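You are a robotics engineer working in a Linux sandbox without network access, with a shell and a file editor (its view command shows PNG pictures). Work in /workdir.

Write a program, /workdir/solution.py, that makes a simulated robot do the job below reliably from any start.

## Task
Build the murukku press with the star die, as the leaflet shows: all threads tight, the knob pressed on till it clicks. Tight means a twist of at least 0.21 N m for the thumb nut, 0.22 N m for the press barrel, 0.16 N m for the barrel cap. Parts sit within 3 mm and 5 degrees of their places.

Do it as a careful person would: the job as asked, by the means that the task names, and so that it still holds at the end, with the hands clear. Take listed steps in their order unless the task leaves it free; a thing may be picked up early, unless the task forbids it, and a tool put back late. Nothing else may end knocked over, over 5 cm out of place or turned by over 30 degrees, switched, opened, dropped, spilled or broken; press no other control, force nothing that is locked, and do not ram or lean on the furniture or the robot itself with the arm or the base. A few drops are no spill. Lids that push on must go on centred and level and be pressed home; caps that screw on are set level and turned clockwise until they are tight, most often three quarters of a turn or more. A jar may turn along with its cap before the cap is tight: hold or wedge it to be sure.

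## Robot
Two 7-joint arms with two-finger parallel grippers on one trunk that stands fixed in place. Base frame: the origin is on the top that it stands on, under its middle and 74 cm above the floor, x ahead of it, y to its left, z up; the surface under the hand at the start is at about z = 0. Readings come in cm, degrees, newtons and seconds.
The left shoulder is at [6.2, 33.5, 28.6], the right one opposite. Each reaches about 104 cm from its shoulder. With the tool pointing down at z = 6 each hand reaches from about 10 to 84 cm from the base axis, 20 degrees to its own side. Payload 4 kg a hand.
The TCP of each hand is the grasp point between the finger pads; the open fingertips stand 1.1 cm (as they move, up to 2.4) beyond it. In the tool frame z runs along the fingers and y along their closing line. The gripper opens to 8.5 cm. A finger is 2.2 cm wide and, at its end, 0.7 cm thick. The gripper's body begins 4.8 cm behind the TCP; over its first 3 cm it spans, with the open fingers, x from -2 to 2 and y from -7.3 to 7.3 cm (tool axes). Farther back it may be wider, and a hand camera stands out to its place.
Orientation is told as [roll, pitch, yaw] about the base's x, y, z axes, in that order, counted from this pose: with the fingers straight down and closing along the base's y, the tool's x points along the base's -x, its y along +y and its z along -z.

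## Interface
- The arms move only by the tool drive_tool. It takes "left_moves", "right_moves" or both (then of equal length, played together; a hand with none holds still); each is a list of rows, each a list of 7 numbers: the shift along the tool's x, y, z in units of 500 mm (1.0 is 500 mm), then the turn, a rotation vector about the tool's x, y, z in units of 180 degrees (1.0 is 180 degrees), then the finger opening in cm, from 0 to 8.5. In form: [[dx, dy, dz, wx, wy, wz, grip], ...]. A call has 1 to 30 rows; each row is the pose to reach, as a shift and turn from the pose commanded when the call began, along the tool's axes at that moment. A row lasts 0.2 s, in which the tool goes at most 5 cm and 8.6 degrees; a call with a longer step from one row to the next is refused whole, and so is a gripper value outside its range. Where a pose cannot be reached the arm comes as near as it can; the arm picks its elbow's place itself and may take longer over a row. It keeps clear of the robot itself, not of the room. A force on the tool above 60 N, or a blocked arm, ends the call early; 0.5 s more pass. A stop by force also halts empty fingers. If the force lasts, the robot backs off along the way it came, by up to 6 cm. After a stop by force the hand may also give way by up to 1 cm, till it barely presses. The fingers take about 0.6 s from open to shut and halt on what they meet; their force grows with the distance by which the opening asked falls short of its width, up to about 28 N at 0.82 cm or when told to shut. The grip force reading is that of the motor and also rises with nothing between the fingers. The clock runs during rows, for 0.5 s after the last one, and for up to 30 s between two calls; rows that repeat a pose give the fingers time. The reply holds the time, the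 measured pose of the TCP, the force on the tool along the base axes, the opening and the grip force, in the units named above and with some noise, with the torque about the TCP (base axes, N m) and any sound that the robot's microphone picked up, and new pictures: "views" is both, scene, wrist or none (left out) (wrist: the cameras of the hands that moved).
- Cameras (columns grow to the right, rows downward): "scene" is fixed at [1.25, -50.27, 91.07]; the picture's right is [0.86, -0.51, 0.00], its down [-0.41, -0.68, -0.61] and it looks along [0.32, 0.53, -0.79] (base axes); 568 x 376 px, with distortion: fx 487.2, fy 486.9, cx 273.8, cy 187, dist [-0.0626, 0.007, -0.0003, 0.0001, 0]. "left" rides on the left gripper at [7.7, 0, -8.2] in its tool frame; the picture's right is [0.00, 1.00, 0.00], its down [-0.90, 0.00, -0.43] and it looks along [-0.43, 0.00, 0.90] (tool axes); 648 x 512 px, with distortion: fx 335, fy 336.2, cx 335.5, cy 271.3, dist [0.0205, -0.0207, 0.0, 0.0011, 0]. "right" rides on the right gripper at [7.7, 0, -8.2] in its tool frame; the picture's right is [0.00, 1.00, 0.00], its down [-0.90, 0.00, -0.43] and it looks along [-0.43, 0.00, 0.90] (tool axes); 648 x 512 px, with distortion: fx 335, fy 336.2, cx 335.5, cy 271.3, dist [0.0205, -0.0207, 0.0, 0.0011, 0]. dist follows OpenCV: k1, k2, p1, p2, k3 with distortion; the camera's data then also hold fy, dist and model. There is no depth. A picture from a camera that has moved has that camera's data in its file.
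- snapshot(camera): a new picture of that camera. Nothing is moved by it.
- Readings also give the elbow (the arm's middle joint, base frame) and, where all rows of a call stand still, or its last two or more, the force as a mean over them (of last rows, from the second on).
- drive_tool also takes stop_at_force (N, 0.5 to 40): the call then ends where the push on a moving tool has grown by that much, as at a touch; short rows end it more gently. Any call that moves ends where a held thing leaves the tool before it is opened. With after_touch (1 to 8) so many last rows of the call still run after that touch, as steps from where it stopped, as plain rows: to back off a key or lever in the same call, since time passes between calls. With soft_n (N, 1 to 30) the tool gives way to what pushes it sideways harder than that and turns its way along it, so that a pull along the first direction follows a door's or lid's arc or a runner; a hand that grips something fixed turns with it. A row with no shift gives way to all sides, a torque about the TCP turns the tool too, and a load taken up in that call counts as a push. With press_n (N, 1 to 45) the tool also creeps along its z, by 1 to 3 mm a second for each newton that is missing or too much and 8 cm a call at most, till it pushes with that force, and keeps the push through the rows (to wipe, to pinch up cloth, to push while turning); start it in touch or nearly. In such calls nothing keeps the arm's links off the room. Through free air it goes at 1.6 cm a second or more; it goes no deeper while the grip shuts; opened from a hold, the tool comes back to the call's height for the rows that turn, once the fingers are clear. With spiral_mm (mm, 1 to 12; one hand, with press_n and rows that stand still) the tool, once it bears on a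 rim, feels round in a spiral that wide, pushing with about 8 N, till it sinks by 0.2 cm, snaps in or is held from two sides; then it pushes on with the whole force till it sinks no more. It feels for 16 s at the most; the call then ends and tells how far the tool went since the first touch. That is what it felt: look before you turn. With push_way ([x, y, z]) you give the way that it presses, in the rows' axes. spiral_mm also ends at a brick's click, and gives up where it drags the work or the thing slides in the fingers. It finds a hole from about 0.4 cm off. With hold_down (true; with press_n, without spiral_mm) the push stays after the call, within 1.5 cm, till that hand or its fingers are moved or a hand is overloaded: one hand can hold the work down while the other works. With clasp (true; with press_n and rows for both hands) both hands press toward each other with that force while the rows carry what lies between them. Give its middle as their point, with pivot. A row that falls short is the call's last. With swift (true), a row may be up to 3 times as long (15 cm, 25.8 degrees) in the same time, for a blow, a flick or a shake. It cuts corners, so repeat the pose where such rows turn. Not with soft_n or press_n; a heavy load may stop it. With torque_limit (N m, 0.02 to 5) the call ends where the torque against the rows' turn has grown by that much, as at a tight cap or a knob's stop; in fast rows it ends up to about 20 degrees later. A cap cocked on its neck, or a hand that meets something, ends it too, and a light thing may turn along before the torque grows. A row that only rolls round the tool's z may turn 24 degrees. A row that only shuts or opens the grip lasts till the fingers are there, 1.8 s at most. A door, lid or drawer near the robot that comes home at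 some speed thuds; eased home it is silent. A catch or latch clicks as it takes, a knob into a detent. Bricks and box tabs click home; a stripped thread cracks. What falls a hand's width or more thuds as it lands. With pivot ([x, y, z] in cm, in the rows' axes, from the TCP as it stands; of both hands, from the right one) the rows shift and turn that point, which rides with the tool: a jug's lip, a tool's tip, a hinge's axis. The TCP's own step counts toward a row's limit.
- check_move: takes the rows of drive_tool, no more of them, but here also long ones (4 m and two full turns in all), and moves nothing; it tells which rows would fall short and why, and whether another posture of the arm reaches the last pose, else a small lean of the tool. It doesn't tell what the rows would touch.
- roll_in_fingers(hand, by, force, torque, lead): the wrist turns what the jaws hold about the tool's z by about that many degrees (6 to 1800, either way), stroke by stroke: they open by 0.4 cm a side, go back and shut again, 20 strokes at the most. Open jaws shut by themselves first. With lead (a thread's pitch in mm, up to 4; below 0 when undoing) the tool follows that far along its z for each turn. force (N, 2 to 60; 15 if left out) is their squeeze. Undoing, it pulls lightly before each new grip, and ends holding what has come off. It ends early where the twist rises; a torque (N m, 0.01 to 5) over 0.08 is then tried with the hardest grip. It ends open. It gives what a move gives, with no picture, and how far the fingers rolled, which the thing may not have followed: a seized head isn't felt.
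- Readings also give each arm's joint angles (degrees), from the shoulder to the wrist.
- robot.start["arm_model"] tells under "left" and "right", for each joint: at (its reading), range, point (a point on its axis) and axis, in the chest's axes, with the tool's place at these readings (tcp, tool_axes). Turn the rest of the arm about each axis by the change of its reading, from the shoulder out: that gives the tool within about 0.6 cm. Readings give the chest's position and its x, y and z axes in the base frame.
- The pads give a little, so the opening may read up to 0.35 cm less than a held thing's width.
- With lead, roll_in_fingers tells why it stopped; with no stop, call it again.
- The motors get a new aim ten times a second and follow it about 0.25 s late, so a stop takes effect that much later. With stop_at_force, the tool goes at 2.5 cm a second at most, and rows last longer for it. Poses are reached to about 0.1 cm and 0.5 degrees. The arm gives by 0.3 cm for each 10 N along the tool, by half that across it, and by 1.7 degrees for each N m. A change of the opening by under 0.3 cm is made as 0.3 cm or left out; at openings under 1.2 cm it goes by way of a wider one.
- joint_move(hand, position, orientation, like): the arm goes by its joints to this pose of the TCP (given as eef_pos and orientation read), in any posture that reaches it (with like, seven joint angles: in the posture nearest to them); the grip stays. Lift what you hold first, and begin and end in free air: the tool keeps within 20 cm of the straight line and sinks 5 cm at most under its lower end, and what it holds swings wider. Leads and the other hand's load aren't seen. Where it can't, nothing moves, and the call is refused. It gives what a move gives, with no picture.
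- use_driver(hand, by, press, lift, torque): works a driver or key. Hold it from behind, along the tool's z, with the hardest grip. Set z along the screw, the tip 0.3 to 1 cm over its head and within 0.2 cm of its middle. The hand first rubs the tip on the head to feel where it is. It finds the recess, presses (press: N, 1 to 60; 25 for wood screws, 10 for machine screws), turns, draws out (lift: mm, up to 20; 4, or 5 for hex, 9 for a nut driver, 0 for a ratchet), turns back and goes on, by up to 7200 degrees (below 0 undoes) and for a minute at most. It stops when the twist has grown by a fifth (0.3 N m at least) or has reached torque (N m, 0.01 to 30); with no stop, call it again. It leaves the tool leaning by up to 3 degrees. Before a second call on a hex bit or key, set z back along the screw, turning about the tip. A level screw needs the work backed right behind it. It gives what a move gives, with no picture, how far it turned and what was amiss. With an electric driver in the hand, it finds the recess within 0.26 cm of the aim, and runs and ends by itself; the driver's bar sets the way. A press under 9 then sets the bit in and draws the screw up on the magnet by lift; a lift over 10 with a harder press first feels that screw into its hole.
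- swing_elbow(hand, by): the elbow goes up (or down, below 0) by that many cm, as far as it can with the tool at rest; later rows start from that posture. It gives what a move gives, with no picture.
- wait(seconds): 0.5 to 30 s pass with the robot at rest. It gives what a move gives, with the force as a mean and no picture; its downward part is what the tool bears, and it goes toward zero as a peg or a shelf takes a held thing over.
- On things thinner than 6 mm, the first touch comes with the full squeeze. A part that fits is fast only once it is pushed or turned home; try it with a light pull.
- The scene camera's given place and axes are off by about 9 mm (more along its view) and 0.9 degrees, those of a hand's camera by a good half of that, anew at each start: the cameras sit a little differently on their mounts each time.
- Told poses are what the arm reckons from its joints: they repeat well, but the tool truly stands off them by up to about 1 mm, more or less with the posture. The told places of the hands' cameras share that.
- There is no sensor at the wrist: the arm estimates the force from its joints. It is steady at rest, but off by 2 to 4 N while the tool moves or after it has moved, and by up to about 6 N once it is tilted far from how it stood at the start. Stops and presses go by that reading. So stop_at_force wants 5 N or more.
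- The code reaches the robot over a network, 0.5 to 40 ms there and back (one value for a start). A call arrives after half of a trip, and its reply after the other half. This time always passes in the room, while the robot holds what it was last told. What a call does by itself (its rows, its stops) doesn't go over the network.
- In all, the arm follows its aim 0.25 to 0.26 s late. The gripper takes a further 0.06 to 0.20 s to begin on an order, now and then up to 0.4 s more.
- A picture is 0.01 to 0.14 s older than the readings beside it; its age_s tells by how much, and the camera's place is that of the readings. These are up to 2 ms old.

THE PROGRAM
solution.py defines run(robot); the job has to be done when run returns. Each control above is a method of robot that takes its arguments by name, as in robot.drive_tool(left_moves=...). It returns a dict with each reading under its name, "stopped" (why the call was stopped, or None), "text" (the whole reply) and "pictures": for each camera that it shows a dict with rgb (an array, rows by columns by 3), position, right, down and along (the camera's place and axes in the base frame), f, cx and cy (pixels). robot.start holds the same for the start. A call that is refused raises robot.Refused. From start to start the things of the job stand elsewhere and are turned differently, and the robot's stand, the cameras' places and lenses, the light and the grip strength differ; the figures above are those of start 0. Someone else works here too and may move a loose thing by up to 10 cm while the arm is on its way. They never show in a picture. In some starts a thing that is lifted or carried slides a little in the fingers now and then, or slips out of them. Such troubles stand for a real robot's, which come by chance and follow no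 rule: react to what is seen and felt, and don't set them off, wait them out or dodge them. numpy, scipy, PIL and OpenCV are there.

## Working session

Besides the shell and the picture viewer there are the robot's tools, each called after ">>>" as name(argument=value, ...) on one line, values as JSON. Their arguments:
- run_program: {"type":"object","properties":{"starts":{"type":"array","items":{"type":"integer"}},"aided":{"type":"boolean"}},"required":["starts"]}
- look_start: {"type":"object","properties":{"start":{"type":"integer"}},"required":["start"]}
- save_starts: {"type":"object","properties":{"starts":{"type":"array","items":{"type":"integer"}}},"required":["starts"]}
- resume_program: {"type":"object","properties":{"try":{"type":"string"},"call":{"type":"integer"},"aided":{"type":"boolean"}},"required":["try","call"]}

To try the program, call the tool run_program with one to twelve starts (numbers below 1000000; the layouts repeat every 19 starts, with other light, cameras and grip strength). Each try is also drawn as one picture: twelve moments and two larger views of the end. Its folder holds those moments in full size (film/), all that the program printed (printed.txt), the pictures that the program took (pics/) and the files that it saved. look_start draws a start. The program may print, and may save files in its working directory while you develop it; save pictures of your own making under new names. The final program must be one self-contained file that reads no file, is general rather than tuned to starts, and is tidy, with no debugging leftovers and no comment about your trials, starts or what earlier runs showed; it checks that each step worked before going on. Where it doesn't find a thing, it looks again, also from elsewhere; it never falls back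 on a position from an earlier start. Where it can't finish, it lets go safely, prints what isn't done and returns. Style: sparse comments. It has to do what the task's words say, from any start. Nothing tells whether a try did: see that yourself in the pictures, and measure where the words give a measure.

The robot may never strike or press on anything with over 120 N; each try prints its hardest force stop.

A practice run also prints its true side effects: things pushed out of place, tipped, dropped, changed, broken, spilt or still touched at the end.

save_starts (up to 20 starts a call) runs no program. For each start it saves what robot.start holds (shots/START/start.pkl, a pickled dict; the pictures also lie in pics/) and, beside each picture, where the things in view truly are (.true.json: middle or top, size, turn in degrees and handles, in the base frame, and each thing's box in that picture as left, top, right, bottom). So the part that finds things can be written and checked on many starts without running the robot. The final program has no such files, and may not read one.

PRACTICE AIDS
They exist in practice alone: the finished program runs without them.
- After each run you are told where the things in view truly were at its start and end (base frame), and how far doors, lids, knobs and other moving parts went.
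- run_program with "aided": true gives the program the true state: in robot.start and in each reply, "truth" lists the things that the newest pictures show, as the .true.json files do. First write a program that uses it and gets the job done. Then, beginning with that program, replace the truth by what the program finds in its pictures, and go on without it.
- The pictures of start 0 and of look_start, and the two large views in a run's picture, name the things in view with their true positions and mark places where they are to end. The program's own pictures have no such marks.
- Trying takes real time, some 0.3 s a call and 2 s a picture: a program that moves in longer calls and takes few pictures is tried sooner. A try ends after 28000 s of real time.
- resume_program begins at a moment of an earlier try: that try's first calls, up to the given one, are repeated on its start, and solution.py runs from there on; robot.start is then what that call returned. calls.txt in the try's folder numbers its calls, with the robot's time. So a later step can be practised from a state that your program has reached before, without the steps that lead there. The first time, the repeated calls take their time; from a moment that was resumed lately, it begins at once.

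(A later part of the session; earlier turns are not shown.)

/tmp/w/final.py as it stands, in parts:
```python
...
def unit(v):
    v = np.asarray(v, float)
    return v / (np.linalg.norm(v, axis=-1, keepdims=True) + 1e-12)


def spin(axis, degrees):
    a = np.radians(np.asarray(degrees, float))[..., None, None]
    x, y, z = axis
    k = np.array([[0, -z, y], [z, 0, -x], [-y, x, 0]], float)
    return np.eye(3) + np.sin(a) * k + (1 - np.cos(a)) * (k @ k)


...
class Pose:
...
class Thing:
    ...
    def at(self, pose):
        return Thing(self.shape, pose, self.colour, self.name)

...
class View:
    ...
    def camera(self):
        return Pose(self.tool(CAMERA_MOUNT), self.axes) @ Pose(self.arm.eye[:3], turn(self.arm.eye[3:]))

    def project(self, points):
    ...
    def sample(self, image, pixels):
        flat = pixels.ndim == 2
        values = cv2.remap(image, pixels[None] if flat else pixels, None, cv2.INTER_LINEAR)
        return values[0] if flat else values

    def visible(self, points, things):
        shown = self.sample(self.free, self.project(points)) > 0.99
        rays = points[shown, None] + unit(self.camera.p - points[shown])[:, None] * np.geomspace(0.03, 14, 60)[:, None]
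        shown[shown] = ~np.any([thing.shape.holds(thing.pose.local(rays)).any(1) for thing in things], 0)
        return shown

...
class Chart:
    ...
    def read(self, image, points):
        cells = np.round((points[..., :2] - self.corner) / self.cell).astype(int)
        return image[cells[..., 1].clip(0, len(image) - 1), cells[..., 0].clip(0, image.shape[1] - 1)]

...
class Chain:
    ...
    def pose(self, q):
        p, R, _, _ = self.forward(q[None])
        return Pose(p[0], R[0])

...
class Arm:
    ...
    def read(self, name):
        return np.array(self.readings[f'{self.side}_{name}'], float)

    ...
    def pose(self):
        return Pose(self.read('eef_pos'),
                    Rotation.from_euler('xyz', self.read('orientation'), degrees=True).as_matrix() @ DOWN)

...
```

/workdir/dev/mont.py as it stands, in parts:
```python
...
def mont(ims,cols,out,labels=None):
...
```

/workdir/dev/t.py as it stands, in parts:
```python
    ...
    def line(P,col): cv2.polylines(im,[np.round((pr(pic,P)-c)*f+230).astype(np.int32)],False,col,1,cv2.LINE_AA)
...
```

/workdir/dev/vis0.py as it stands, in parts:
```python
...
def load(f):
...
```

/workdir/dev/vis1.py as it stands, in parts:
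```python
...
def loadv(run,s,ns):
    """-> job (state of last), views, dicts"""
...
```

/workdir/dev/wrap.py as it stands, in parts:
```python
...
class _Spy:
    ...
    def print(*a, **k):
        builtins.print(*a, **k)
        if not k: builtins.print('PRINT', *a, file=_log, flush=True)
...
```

```bash
cd /workdir; sed -n '/===== yoke/,/PRINT/p' runs/010_start18/log.txt | cut -c1-250 | head -20; echo; for s in 0 1 3 7 9 12 15 18; do echo "-- $s: $(grep -A1 '=====' runs/010_start$s/log.txt | grep -o '^  t[0-9.]* r[0-9]*' | head -6 | tr '\n' ' ')"; sed -n '1,/===== barrel/p' runs/010_start$s/log.txt | grep -E '^(hold|lower)' | cut -c1-120 | sed 's/np.float64//g;s/array//g'; done
```

```text
===== yoke
  t113.6 r357 l joint  [63.28 -3.06 10.23] [  -0.2   -0.2 -146. ] F [-1.3 -1.8  1.1] g 8.51 [ 32  62   2  41  -2  77 -65]  
look 13 fetch [('ess yoke', [63.1, -3.1, 1.1], 0)]
spot ('yoke', array([63.04, -3.13,  1.03]), 0, np.float64(0.7525388288810556))
  t116.3 r367 l drive  [62.99 -3.13  8.24] [  -0.1   -0.1 -146. ] F [ 1.  -3.1  2.2] g 7.84 [ 33  63   2  43  -2  74 -66]  
  t119.2 r374 l drive {'stop_at_force': 12} [63.09 -3.18  2.43] [  -0.3    0.  -146. ] F [ 0.8 -1.7  4. ] g 7.84 [ 33  67   2  46  -2  68 -66]  
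  t120.7 r382 l drive  [63.36 -3.4   3.52] [   0.5    0.6 -146.1] F [ 1.4 -3.8 14.4] g 0.0 [ 33  66   2  46  -2  68 -66]  
  t122.8 r391 l drive  [63.36 -3.38  3.52] [   0.5    0.7 -146.1] F [ 0.2 -1.5  0.8] g 7.84 [ 33  66   2  46  -2  68 -66]  
  t124.7 r395 l drive  [63.03 -3.11 10.32] [   0.3    0.  -146.1] F [-0.1 -2.7  0.1] g 7.84 [ 33  61   2  43  -2  76 -65]  
  t125.6 r398 l drive  [63.04 -3.11 10.28] [  -0.2   -0.2 -146.1] F [-0.4 -1.1 -0.3] g 8.51 [ 33  62   2  42  -2  77 -65]  
PRINT yoke: the fingers missed it
===== yoke
  t131.0 r409 l joint  [21.53 59.82 48.02] [   0.     0.1 -119.9] F [-1.9 -2.4  0.8] g 8.51 [-52   1   9  74   0 105   0]  
  t134.2 r417 r joint  [63.06 -3.13 29.98] [  0.1   0.1 180. ] F [ 2.   1.6 -0.1] g 8.51 [ 28  53   2  23  -2 103 -27]  
look 14 peer [('ess yoke', [57.3, -1.3, 1.1], 0)]
  t140.4 r433 r joint  [63.04 -3.13 29.98] [ 0.  -0.2 90.2] F [2.  1.4 0.1] g 8.51 [  28   53    2   23   -2  103 -117]  
look 15 peer [('ess yoke', [57.3, -1.3, 1.1], 0)]
spot ('yoke', array([57.37, -1.44,  1.05]), 0, np.float64(0.793045151644528))
  t147.4 r452 r joint  [57.44 -1.42 10.3 ] [  0.    0.  161.1] F [1.3 1.6 1.9] g 8.51 [ 31  50   0  67   0  63 -51]  
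look 16 fetch [('ess yoke', [57.3, -1.3, 1.1], 0)]

-- 0:   t118.3 r359   t149.5 r469   t374.7 r1285   t596.5 r2234   t629.7 r2330   t773.4 r2653 
hold yoke [-0.01  0.    0.03] [ 0.16 -0.09 -0.07] 0.7912031728261677
lower ('base moved', ([ 0.  , -0.01, -0.  ]), 'bottom', ([39.02, -9.99,  6.17]), 'seat', ([ 39. , -10. , 
hold thumb nut [-0.06 -0.01  0.07] [0.06 0.2  0.  ] 0.9116955444314122
lower ('base moved', ([-0.01, -0.01, -0.02]), 'bottom', ([ 38.99, -17.01,   7.99]), 'seat', ([ 38.98, -17
hold thumb nut [-0.07  0.01  0.1 ] [ 0.07 -0.02  0.01] 0.8574064445554042
lower ('base moved', ([-0.02, -0.01, -0.01]), 'bottom', ([38.94, -2.96,  7.94]), 'seat', ([38.97, -3.01, 
hold star die [-0.04  0.    0.07] [-0.11  0.14 -0.01] 0.8101959305943228
lower ('base moved', ([-0.02, -0.  , -0.  ]), 'bottom', ([38.97, -9.97,  8.13]), 'seat', ([38.96, -9.98, 
-- 1:   t120.3 r374   t193.5 r622   t415.4 r1430   t653.1 r2345   t684.0 r2429   t835.9 r2761 
hold yoke [-0.05 -0.01 -0.01] [ 0.08 -0.   -0.07] 0.8035850909680172
hold yoke [-0.02 -0.01 -0.03] [-0.01  0.01  0.01] 0.7718876138341287
lower ('base moved', ([ 0.01, -0.04, -0.  ]), 'bottom', ([28.9 , 20.01,  6.2 ]), 'seat', ([28.91, 19.99, 
hold thumb nut [-0.06  0.    0.06] [-0.01  0.01 -0.  ] 0.8346961799010731
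lower ('base moved', ([-0.01, -0.03, -0.01]), 'bottom', ([28.96, 13.  ,  8.03]), 'seat', ([28.89, 13.  , 
hold thumb nut [-0.01 -0.01 -0.01] [ 0.02 -0.42  0.01] 0.8937822397549947
lower ('base moved', ([ 0.01, -0.05, -0.  ]), 'bottom', ([28.93, 26.97,  8.07]), 'seat', ([28.9 , 26.98, 
hold star die [ 0.05  0.02 -0.08] [ 0.21  0.37 -0.02] 0.8187331898153072
lower ('base moved', ([-0.01,  0.02,  0.  ]), 'bottom', ([28.9 , 20.12,  8.24]), 'seat', ([28.88, 20.1 , 
-- 3:   t105.4 r295   t142.1 r394   t169.2 r463   t213.2 r588   t447.5 r1402   t673.3 r2248 
hold yoke [-0.02 -0.01 -0.01] [-0.26 -0.16  0.05] 0.8318216879500284
lower ('base moved', ([ 0.01, -0.05, -0.01]), 'bottom', ([38.98, -9.96,  6.12]), 'seat', ([ 38.97, -10.01
hold thumb nut [-0.04 -0.02  0.08] [-0.07 -0.   -0.  ] 0.9215686274509803
lower ('base moved', ([ 0.  , -0.03, -0.01]), 'bottom', ([ 38.93, -16.99,   8.01]), 'seat', ([ 38.97, -16
hold thumb nut [-0.06 -0.03  0.05] [-0.15 -0.41 -0.04] 0.9215686274509803
lower ('base moved', ([ 0.01, -0.04,  0.  ]), 'bottom', ([38.94, -3.01,  8.04]), 'seat', ([38.98, -2.99, 
hold star die [-0.04 -0.03  0.02] [ 0.28  0.38 -0.01] 0.8130300018195826
lower ('base moved', ([ 0.  ,  0.02, -0.  ]), 'bottom', ([38.99, -9.91,  8.19]), 'seat', ([38.97, -9.92, 
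-- 7:   t116.5 r333   t148.4 r440   t369.5 r1240   t615.6 r2154 
hold yoke [0.02 0.01 0.04] [-0.04  0.01 -1.95] 0.7982845427812196
lower ('base moved', ([ 0.01, -0.07, -0.  ]), 'bottom', ([ 38.99, -10.03,   6.2 ]), 'seat', ([ 38.94, -10
hold thumb nut [ 0.01 -0.   -0.02] [0.04 0.1  0.  ] 0.8675579064422183
lower ('base moved', ([ 0.01, -0.06, -0.01]), 'bottom', ([ 38.99, -17.  ,   8.1 ]), 'seat', ([ 38.95, -17
hold thumb nut [-0.1   0.02  0.06] [-0.01 -0.15  0.01] 0.8923526316318872
lower ('base moved', ([ 0.02, -0.02, -0.01]), 'bottom', ([38.94, -2.96,  8.  ]), 'seat', ([38.94, -2.98, 
hold star die [0.02 0.02 0.02] [ 0.19 -0.04  0.03] 0.8587041782244802
lower ('base moved', ([ 0.01, -0.08, -0.  ]), 'bottom', ([ 38.94, -10.06,   8.21]), 'seat', ([ 38.95, -10
-- 9:   t124.7 r341   t217.9 r618   t543.9 r1830   t563.8 r1880   t943.1 r3018   t977.3 r3115 
hold yoke [ 0.07  0.01 -0.07] [-0.14  0.06  0.13] 0.738872317413705
hold yoke [ 0.07  0.02 -0.06] [-0.16 -0.03  0.08] 0.8168310097071113
lower ('base moved', ([0.02, 0.  , 0.  ]), 'bottom', ([29.04, 19.96,  6.26]), 'seat', ([29.04, 19.97,  6.
hold thumb nut [-0.05  0.03  0.06] [ 0.07 -0.46 -0.  ] 0.8486535059144864
lower ('base moved', ([-0.01, -0.  , -0.01]), 'bottom', ([28.99, 12.95,  7.99]), 'seat', ([28.98, 12.97, 
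hold thumb nut [ 0.02  0.01 -0.06] [ 0.04  0.42 -0.22] 0.8699712643678161
hold thumb nut [-0.03  0.01 -0.04] [ 0.04 -0.15  0.  ] 0.8259644571910886
lower ('base moved', ([-0.1 , -0.02,  0.01]), 'bottom', ([28.98, 27.01,  8.12]), 'seat', ([28.92, 26.95, 
hold star die [ 0.01  0.   -0.09] [ 0.13 -0.22  0.02] 0.8628592534087987
lower ('base moved', ([0.08, 0.03, 0.  ]), 'bottom', ([29.09, 19.96,  8.32]), 'seat', ([29.1 , 19.96,  8.
-- 12:   t117.0 r330   t149.5 r432   t370.8 r1197   t590.0 r1968   t623.4 r2075   t727.6 r2337 
hold yoke [-0.05 -0.04  0.06] [ 0.17 -0.09 -0.09] 0.8004674070392744
lower ('base moved', ([-0.07, -0.07, -0.01]), 'bottom', ([ 38.9 , -10.01,   6.12]), 'seat', ([ 38.89, -10
hold thumb nut [-0.05 -0.03  0.1 ] [-0.02  0.34  0.  ] 0.8320747850797114
lower ('base moved', ([-0.06, -0.05, -0.02]), 'bottom', ([ 38.92, -16.97,   7.97]), 'seat', ([ 38.92, -16
hold thumb nut [-0.07 -0.02  0.1 ] [-0.01  0.12  0.01] 0.8191253647841269
lower ('base moved', ([-0.04, -0.02, -0.01]), 'bottom', ([38.91, -2.99,  7.95]), 'seat', ([38.91, -2.95, 
hold star die [-0.02 -0.03  0.09] [ 0.31  0.92 -0.04] 0.8089911453714667
lower ('base moved', ([-0.01, -0.03, -0.01]), 'bottom', ([38.96, -9.94,  8.12]), 'seat', ([38.99, -9.95, 
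-- 15:   t104.9 r314   t133.3 r404   t371.0 r1170   t601.4 r2000   t634.0 r2112   t774.3 r2454 
hold yoke [ 0.03 -0.   -0.02] [ 0.01 -0.11 -0.07] 0.777685194281396
lower ('base moved', ([-0.04, -0.03,  0.  ]), 'bottom', ([34.95, -3.99,  6.21]), 'seat', ([34.97, -4.03, 
hold thumb nut [-0.02 -0.01  0.05] [0.01 0.18 0.  ] 0.7570757820056035
lower ('base moved', ([-0.03, -0.03,  0.  ]), 'bottom', ([27.97, -4.02,  8.01]), 'seat', ([27.98, -4.02, 
hold thumb nut [-0.01 -0.02  0.05] [-0.03  0.38  0.01] 0.7875148926216823
lower ('base moved', ([-0.02,  0.01,  0.  ]), 'bottom', ([41.99, -3.99,  8.01]), 'seat', ([41.99, -3.99, 
hold star die [-0.03 -0.03  0.02] [ 0.11  0.3  -0.  ] 0.7465761989355088
lower ('base moved', ([-0.  ,  0.02, -0.  ]), 'bottom', ([35.04, -3.93,  8.21]), 'seat', ([35.  , -3.97, 
-- 18:   t113.6 r357   t131.0 r409   t176.6 r548   t409.1 r1408   t647.0 r2332   t669.1 r2384 
hold yoke [-0.06  0.06 -0.05] [0.1  0.07 0.06] 0.8451901086304452
lower ('base moved', ([ 0.  ,  0.03, -0.  ]), 'bottom', ([35.04, -3.98,  6.23]), 'seat', ([35.07, -4.03, 
hold thumb nut [-0.06  0.06  0.03] [ 0.12 -0.29 -0.04] 0.8629429568262662
lower ('base moved', ([0.02, 0.05, 0.  ]), 'bottom', ([28.07, -4.04,  8.05]), 'seat', ([28.09, -4.03,  8.
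hold thumb nut [-0.09  0.05 -0.01] [ 0.12 -0.26 -0.01] 0.873471852611093
lower ('base moved', ([ 0.01, -0.02,  0.  ]), 'bottom', ([42.05, -4.05,  8.05]), 'seat', ([42.08, -4.06, 
hold star die [-0.08  0.07  0.06] [ 0.06 -0.64  0.02] 0.8186274509803922
lower ('base moved', ([0.01, 0.04, 0.  ]), 'bottom', ([35.14, -3.98,  8.23]), 'seat', ([35.09, -3.99,  8.
```

```bash
cd /workdir; cat > /tmp/w/t6.py <<'E'
exec(open('/workdir/dev/vis1.py').read())
j,vs,ds=loadv(10,12,27); print(ds[0]['truth'][:3])
for n in range(1,26):
    d=pickle.load(open(f'/workdir/runs/010_start15/v{n:03d}.pkl','rb'))
    print(n,d['who'],d['rd']['t'],d['rd'][d['side']+'_eef_pos'],[t['centre'] for t in d['truth'] if t['name']=='press barrel'])
E
python3 /tmp/w/t6.py; ls runs/010_start*/v*.pkl | wc -l; du -sh runs; sed -n '/===== thumb/,/===== star/p' runs/010_start9/log.txt | cut -c1-260 | sed -n '1,62p'
```

```text
[{'name': 'press yoke', 'centre': [39.0, -10.0, 7.3], 'size': [16.8, 5.8, 2.1], 'yaw': -90.0, 'tilt': 0, 'foot_top_z': [6.2, 8.3]}, {'name': 'star die', 'centre': [39.0, -9.9, 7.4], 'size': [4.8, 4.8, 0.5], 'yaw': -108.0, 'tilt': 0, 'foot_top_z': [7.1, 7.6]}, {'name': 'plunger', 'centre': [25.2, -23.4, 6.1], 'size': [4.0, 4.0, 12.2], 'yaw': -32.0, 'tilt': 0, 'foot_top_z': [0.0, 12.2]}]
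1 sweep 6.3 [37.99, -26.03, 44.96] [[22.3, 0.2, 2.4]]
2 sweep 12.8 [37.98, -24.05, 44.97] [[22.3, 0.2, 2.4]]
3 sweep 19.7 [38.0, -16.03, 45.0] [[22.3, 0.2, 2.4]]
4 sweep 31.7 [38.01, 25.98, 45.0] [[22.3, 0.2, 2.4]]
5 sweep 38.1 [38.03, 24.05, 45.0] [[22.3, 0.2, 2.4]]
6 sweep 45.1 [38.03, 15.95, 44.97] [[22.3, 0.2, 2.4]]
7 survey 52.1 [34.92, -4.03, 21.01] [[22.3, 0.2, 2.4]]
8 survey 58.5 [34.97, -3.97, 20.98] [[22.3, 0.2, 2.4]]
9 survey 64.9 [34.94, -4.06, 21.03] [[22.3, 0.2, 2.4]]
10 survey 77.0 [34.97, -4.04, 20.98] [[22.3, 0.2, 2.4]]
11 survey 83.3 [34.99, -4.04, 20.94] [[22.3, 0.2, 2.4]]
12 survey 89.7 [34.99, -4.07, 20.99] [[22.3, 0.2, 2.4]]
13 fetch 105.9 [40.69, 12.59, 10.27] [[22.3, 0.2, 2.4]]
14 lower 116.8 [35.01, -3.98, 13.61] [[22.3, 0.2, 2.4]]
15 confirm 129.2 [35.01, -4.08, 13.79] [[22.3, 0.2, 2.4]]
16 fetch 134.3 [35.16, -14.51, 10.73] [[22.3, 0.2, 2.4]]
17 lower 147.9 [28.04, -3.98, 14.07] [[22.3, 0.2, 2.4]]
18 confirm 365.3 [27.98, -3.99, 15.13] [[13.7, -5.7, 2.4]]
19 fetch 372.0 [54.2, 13.46, 10.74] [[13.7, -5.7, 2.4]]
20 lower 384.1 [42.02, -3.98, 13.99] [[13.7, -5.7, 2.4]]
21 confirm 599.0 [41.98, -4.03, 15.13] [[13.7, -5.7, 2.4]]
22 fetch 602.5 [59.15, -14.55, 12.82] [[13.7, -5.7, 2.4]]
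23 lower 613.8 [34.93, -4.04, 12.96] [[13.7, -5.7, 2.4]]
24 confirm 621.3 [35.01, -4.02, 14.39] [[13.7, -5.7, 2.4]]
25 fetch 635.0 [23.08, 2.66, 11.99] [[13.7, -5.7, 2.4]]
830
977M	runs
===== thumb nut
  t217.9 r618 l joint  [21.48 59.77 47.99] [   0.1    0.3 -120.1] F [-2.1  0.1 -1.4] g 8.52 [-46   0  14  74   0 105   1]  
  t225.4 r641 r joint  [10.75 17.79 10.75] [  0.   -0.1 136.7] F [ 1.7 -1.3 -0.9] g 8.52 [  84   39    0   90    0   51 -128]  
look 21 fetch [('humb nut', [28.1, 36.6, 0.8], 0), ('humb nut', [10.7, 17.8, 0.8], 0)]
spot ('thumb nut', array([10.69, 17.72,  0.8 ]), 0, np.float64(0.8238958736680696))
  t227.7 r650 r drive  [10.69 17.71  8.74] [  0.   -0.2 136.7] F [ 0.9 -0.8  0.7] g 5.04 [  84   41    0   91    0   48 -128]  
  t230.8 r660 r drive {'stop_at_force': 12} [10.66 17.68  2.71] [  0.   -0.1 136.7] F [ 0.9 -0.1 -0.8] g 4.99 [  85   46    0   93    0   40 -128]  
  t232.5 r665 r drive  [10.65 17.68  2.73] [  0.   -0.1 136.7] F [ 1.  -0.2 -1.3] g 2.93 [  85   46    0   93    0   40 -128]  
  t233.6 r670 r drive  [10.68 17.76  6.28] [  0.   -0.1 136.7] F [-0.6 -1.4 -1.7] g 2.93 [  85   43    0   92   -1   45 -127]  
  t242.1 r709 r joint  [28.96 12.92 14.04] [   0.    -0.1 -105.1] F [ 0.2 -0.2 -1.3] g 2.93 [63 37 -1 87  0 57 11]  
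look 22 lower [('humb nut', [28.1, 36.6, 0.8], 0), ('humb nut', [29.0, 12.9, 12.1], 0)]
hold thumb nut [-0.05  0.03  0.06] [ 0.07 -0.46 -0.  ] 0.8486535059144864
  t244.2 r719 r drive  [28.9  12.97 12.23] [   0.2    0.3 -105.1] F [ 0.4 -1.7 -0.1] g 2.93 [63 38 -1 88  1 53 11]  
  t247.7 r734 r drive {'stop_at_force': 7} [28.97 12.99 10.79] [   0.1    0.3 -105.1] F [-1.2 -2.8  3.5] g 2.93 [63 39 -1 89  1 51 11]  
lower ('base moved', array([-0.01, -0.  , -0.01]), 'bottom', array([28.99, 12.95,  7.99]), 'seat', array([28.98, 12.97,  8.05]))
  t249.0 r740 r drive  [28.97 12.98 10.78] [   0.1    0.3 -105.1] F [-0.6 -1.4 -0.8] g 3.91 [63 39 -1 89  1 51 11]  
  t249.8 r743 r drive  [28.99 13.01 10.79] [  -0.1   -0.1 -105.1] F [ 0.4 -0.7 -0.1] g 3.91 [63 39 -1 89  1 52 11]  
  t298.9 r896 r roll_ {'by': 720, 'torque': 0.32, 'lead': 1.25} [29.   13.01 10.67] [ 0.3  0.1 74.8] F [ 0.6 -0.3 -0.7] g 4.44 [  83   42   33   90  -26   56 -147]  {'fingers rolled': 720.0, 'strokes': 5}
  t299.6 r899 r drive  [28.98 13.04 10.68] [-0.3 -0.2 74.8] F [ 0.5 -1.9 -1.1] g 4.44 [  83   42   33   90  -26   56 -147]  
  t356.9 r1095 r roll_ {'by': 720, 'torque': 0.32, 'lead': 1.25} [28.98 13.01 10.62] [-0.2  0.3 74.5] F [ 0.  -0.8 -1. ] g 4.44 [  82   42   31   89  -24   56 -149]  {'fingers rolled': 720.0, 'strokes': 5}
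  t357.6 r1097 r drive  [28.97 13.   10.6 ] [ 0.1 -0.3 74.4] F [-1.2 -1.3 -0.5] g 4.44 [  82   42   31   90  -25   55 -148]  
  t415.6 r1302 r roll_ {'by': 720, 'torque': 0.32, 'lead': 1.25} [28.95 12.99 10.55] [-0.7 -0.4 74.2] F [ 1.4 -1.1 -1.2] g 4.44 [  82   42   31   90  -24   54 -150]  {'fingers rolled': 720.0, 'strokes': 5}
  t416.3 r1305 r drive  [28.95 12.99 10.55] [-0.1 -0.2 74.3] F [1.4 0.7 0.3] g 4.44 [  82   42   30   90  -24   55 -149]  
  t438.9 r1399 r roll_ {'by': 720, 'torque': 0.32, 'lead': 1.25} [29.03 13.03 10.54] [   0.     0.1 -143.1] F [ 0.6 -1.1  0. ] g 4.44 [ 58  40  -8  89   6  52 -32] the twist at the wrist rose to the torque asked for {'fingers rolled': 30.0, 'strokes': 3}
  t439.6 r1402 r drive  [28.97 12.94 10.52] [   0.     0.1 -143.1] F [ 0.5 -0.2 -0.2] g 4.44 [ 58  40  -8  89   6  52 -32]  
  t465.6 r1508 r roll_ {'by': 720, 'torque': 0.32, 'lead': 1.25} [28.97 12.98 10.53] [  -0.1   -0.3 -143.5] F [1.9 0.2 0.3] g 4.44 [ 58  40  -8  88   6  52 -32] the twist at the wrist rose to the torque asked for {'fingers rolled': 171.0, 'strokes': 4}
  t466.3 r1510 r drive  [28.97 12.98 10.53] [  -0.1   -0.3 -143.5] F [2.  0.3 0.3] g 4.44 [ 58  40  -8  88   6  52 -32]  
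  t493.1 r1628 r roll_ {'by': 720, 'torque': 0.32, 'lead': 1.25} [28.95 12.97 10.52] [   0.1   -0.1 -144.1] F [ 0.8 -2.  -0.6] g 4.44 [ 59  40  -8  89   6  52 -32] the twist at the wrist rose to the torque asked for {'fingers rolled': 171.0, 'strokes': 4}
  t493.8 r1630 r drive  [28.95 12.97 10.52] [   0.1   -0.1 -144.1] F [ 0.7 -2.1 -0.5] g 4.44 [ 59  40  -8  89   6  52 -32]  
  t520.8 r1744 r roll_ {'by': 720, 'torque': 0.32, 'lead': 1.25} [28.94 12.97 10.5 ] [   0.3    0.1 -145.4] F [0.5 0.7 0.1] g 4.44 [ 59  40  -7  89   6  52 -34] the twist at the wrist rose to the torque asked for {'fingers rolled': 170.0, 'strokes': 4}
  t521.5 r1747 r drive  [28.93 12.96 10.48] [  -0.2   -0.1 -145.4] F [0.4 0.2 0.4] g 4.44 [ 59  40  -8  89   6  52 -33]  
  t534.8 r1799 r roll_ {'by': 720, 'torque': 0.32, 'lead': 1.25} [28.92 12.96 10.44] [  -0.2   -0.3 -177.4] F [ 0.   0.8 -0.4] g 4.49 [ 64  40   1  89  -1  51 -60] the twist at the wrist rose to the torque asked for {'fingers rolled': 29.0, 'strokes': 2}
  t536.1 r1801 r drive  [28.9  12.93 15.18] [  -0.2   -0.2 -177.4] F [-0.9 -0.7 -2.2] g 4.49 [ 64  36   1  86  -1  58 -60]  
  t537.2 r1804 r drive  [28.91 12.94 15.19] [  -0.2   -0.2 -177.4] F [-0.9 -0.6 -2.1] g 8.47 [ 64  36   1  86  -1  58 -60]  
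look 23 confirm [('humb nut', [28.1, 36.6, 0.8], 0), ('humb nut', [29.0, 13.0, 8.1], 0)]
PRINT thumb nut: seen [-0.02 -0.04 -0.05] tilt 0.6 score 0.81
===== thumb nut
  t543.9 r1830 r joint  [26.56 33.73 15.19] [  -0.1   20.  -120.5] F [ 1.1 -0.4  0.7] g 8.47 [ 74  47  -1  67   8  47 -20]  
  t544.9 r1832 r joint  [26.58 33.74 10.16] [  -0.1   20.  -120.6] F [ 1.  -0.3 -0.2] g 8.47 [ 75  51  -1  70   9  40 -21]  
look 24 fetch [('humb nut', [28.1, 36.6, 0.8], 0), ('humb nut', [29.0, 13.0, 8.1], 0)]
spot ('thumb nut', array([28.12, 36.58,  0.8 ]), 0, np.float64(0.8743872549019607))
  t547.3 r1838 r drive  [26.83 34.4   8.26] [  -0.2   20.  -120.6] F [ 2.  -0.2  0.4] g 4.97 [ 75  53  -1  69   9  39 -22]  
  t550.2 r1847 r drive {'stop_at_force': 12} [27.88 36.1   2.6 ] [  -0.2   20.  -120.6] F [ 0.9 -2.7  1.6] g 4.97 [ 74  60   0  65   9  36 -21]  
  t551.8 r1852 r drive  [27.87 36.1   2.61] [  -0.2   20.  -120.6] F [-0.5 -2.3  1.8] g 2.95 [ 74  60   0  65   9  36 -21]  
  t552.9 r1855 r drive  [27.81 36.07  6.11] [  -0.2   19.9 -120.6] F [ 1.5  0.2 -1.5] g 2.95 [ 74  57  -1  64   9  40 -21]  
PRINT thumb nut: there is no place to put it down
  t553.8 r1857 r drive  [27.82 36.11  6.2 ] [  -0.2   20.  -120.6] F [ 1.1 -0.2 -0.5] g 4.03 [ 74  57  -1  64   9  40 -21]  
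  t555.5 r1862 r drive  [26.4  33.75 13.67] [  -0.2   20.  -120.6] F [ 2.2  2.  -1.5] g 4.08 [ 75  48  -1  68   9  45 -21]  
  t556.7 r1865 r drive  [26.41 33.75 13.67] [  -0.2   20.  -120.6] F [ 2.1  1.9 -1.4] g 8.52 [ 75  48  -1  68   9  45 -21]  
===== thumb nut
  t563.8 r1880 r joint  [ 21.48 -59.89  48.08] [ -0.1   0.  120.1] F [ 0.3  1.2 -1.4] g 8.52 [-48   1  12  74   0 105   1]  
  t569.4 r1891 l joint  [27.81 36.07 29.98] [-0.1  0.2 90. ] F [-0.6  3.6  1.8] g 8.52 [ -8 -11   0 118   0  73  98]  
look 25 peer [('humb nut', [28.4, 36.8, 0.8], 0), ('humb nut', [29.0, 13.0, 8.1], 0)]
  t578.0 r1911 l joint  [27.84 36.08 29.95] [  -0.1   -0.2 -135.2] F [-0.7  2.8 -1.3] g 8.52 [ -9 -11  -1 118   0  74 -36]  
look 26 peer [('humb nut', [28.4, 36.8, 0.8], 0), ('humb nut', [29.0, 13.0, 8.1], 0)]
spot ('thumb nut', array([28.45, 36.8 ,  0.8 ]), 0, np.float64(0.8559670781893005))
  t585.5 r1930 l joint  [31.35 38.44 10.17] [  -0.1  -20.  -150.2] F [-0.1  0.9  0. ] g 8.52 [-16  28   2 120  -6  52  -7]  
look 27 fetch [('humb nut', [28.4, 36.8, 0.8], 0), ('humb nut', [29.0, 13.0, 8.1], 0)]
spot ('thumb nut', array([28.41, 36.82,  0.8 ]), 0, np.float64(0.9224709014355877))
  t587.8 r1936 l drive  [30.66 38.11  8.35] [  -0.1  -19.9 -150.2] F [-1.7  1.6 -2.3] g 4.99 [-16  29   2 123  -7  48  -7]  
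  t590.9 r1942 l drive {'stop_at_force': 12} [28.91 37.08  2.58] [  -0.1  -20.  -150.2] F [-3.   3.4 -0.8] g 4.99 [-16  37   0 128  -8  34  -6]  
  t592.5 r1947 l drive  [28.89 37.07  2.65] [  -0.1  -19.9 -150.2] F [-3.   3.1 -1.4] g 2.93 [-16  37   0 128  -8  34  -6]  
```

```bash
cd /workdir; cat >> dev/vis1.py <<'E'
NAMES={'press yoke':0,'thumb nut':1,'star die':3,'press barrel':4,'plunger':5,'barrel cap':6,'plunger knob':7}
def true_thing(j,t):
    """only for tilt 0/90/180"""
    p=j.parts[NAMES[t['name']]]; R=spin(Z,t['yaw'])@spin(Y,t['tilt']); return p.at(Pose(np.array(t['centre'])-R@p.shape.middle,R))
def count(run,s): return len(glob.glob(f'/workdir/runs/{run:03d}_start{s}/v*.pkl'))
E
cat > /tmp/w/t7.py <<'E'
exec(open('/workdir/dev/vis1.py').read())
from collections import defaultdict
D=defaultdict(list)
for s in (0,1,3,7,9,12,15,18):
    for n in list(range(13,min(count(10,s),40)))+list(range(40,count(10,s),9)):
        j,vs,ds=loadv(10,s,n); v=vs[0]
        red,green,blue=cv2.split(np.log(cv2.GaussianBlur(v.picture['rgb'].astype(np.float32),(0,0),0.7)+10))
        w,l=red-blue,green-(red+blue)/2; tb=v.colours['table']>.99
        if tb.sum()<1000: continue
        w0,l0=np.median(w[tb]),np.median(l[tb]); im=np.dstack([w-w0,l-l0,np.maximum(red,blue)])
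        T=[(t,true_thing(j,t)) for t in ds[0]['truth'] if t['name'] in NAMES and t['tilt'] in(0,90,180)]
        for t,th in T+[({'name':'stand','tilt':0},j.stand)]:
            if np.linalg.norm(th.middle-v.camera.p)>45: continue
            sk=th.pose(th.shape.cloud+th.shape.normals*.05); nn=th.shape.normals@th.pose.R.T
            ok=v.visible(sk,[x for _,x in T]+[j.stand])&((unit(v.camera.p-sk)*nn).sum(1)>.25)
            if ok.sum()>10: D[t['name']+str(t['tilt']%180)].append(v.sample(im,v.project(sk[ok])))
        P=np.random.randint(0,[512,648],(400,2)); m=(v.free[P[:,0],P[:,1]]>0); D['all'].append(im[P[m,0],P[m,1]])
ims=[];lab=[]
for k,x in D.items():
    x=np.vstack(x); H=np.histogram2d(-x[:,1],x[:,0],(100,125),((-.5,.3),(-.5,2)))[0]; H=np.log1p(H)/np.log1p(H.max())
    im=cv2.applyColorMap(cv2.resize((H*255).astype(np.uint8),None,fx=3,fy=3,interpolation=0),cv2.COLORMAP_INFERNO)
    for a in np.arange(0,2,.25): cv2.line(im,(int((a+.5)*150),0),(int((a+.5)*150),300),(255,255,255) if a%1==0 else (90,90,90),1)
    for a in np.arange(-2,5): cv2.line(im,(0,int((.5-a/10)*375)),(375,int((.5-a/10)*375)),(255,255,255) if a==0 else (90,90,90),1)
    ims.append(im); lab.append(k+str(np.percentile(x[:,2],[5,50]).round(1)))
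mont(ims,4,'/workdir/my/a.jpg',lab)
E
time python3 /tmp/w/t7.py
```

```text
real	0m31.354s
user	0m31.078s
sys	0m0.278s
```

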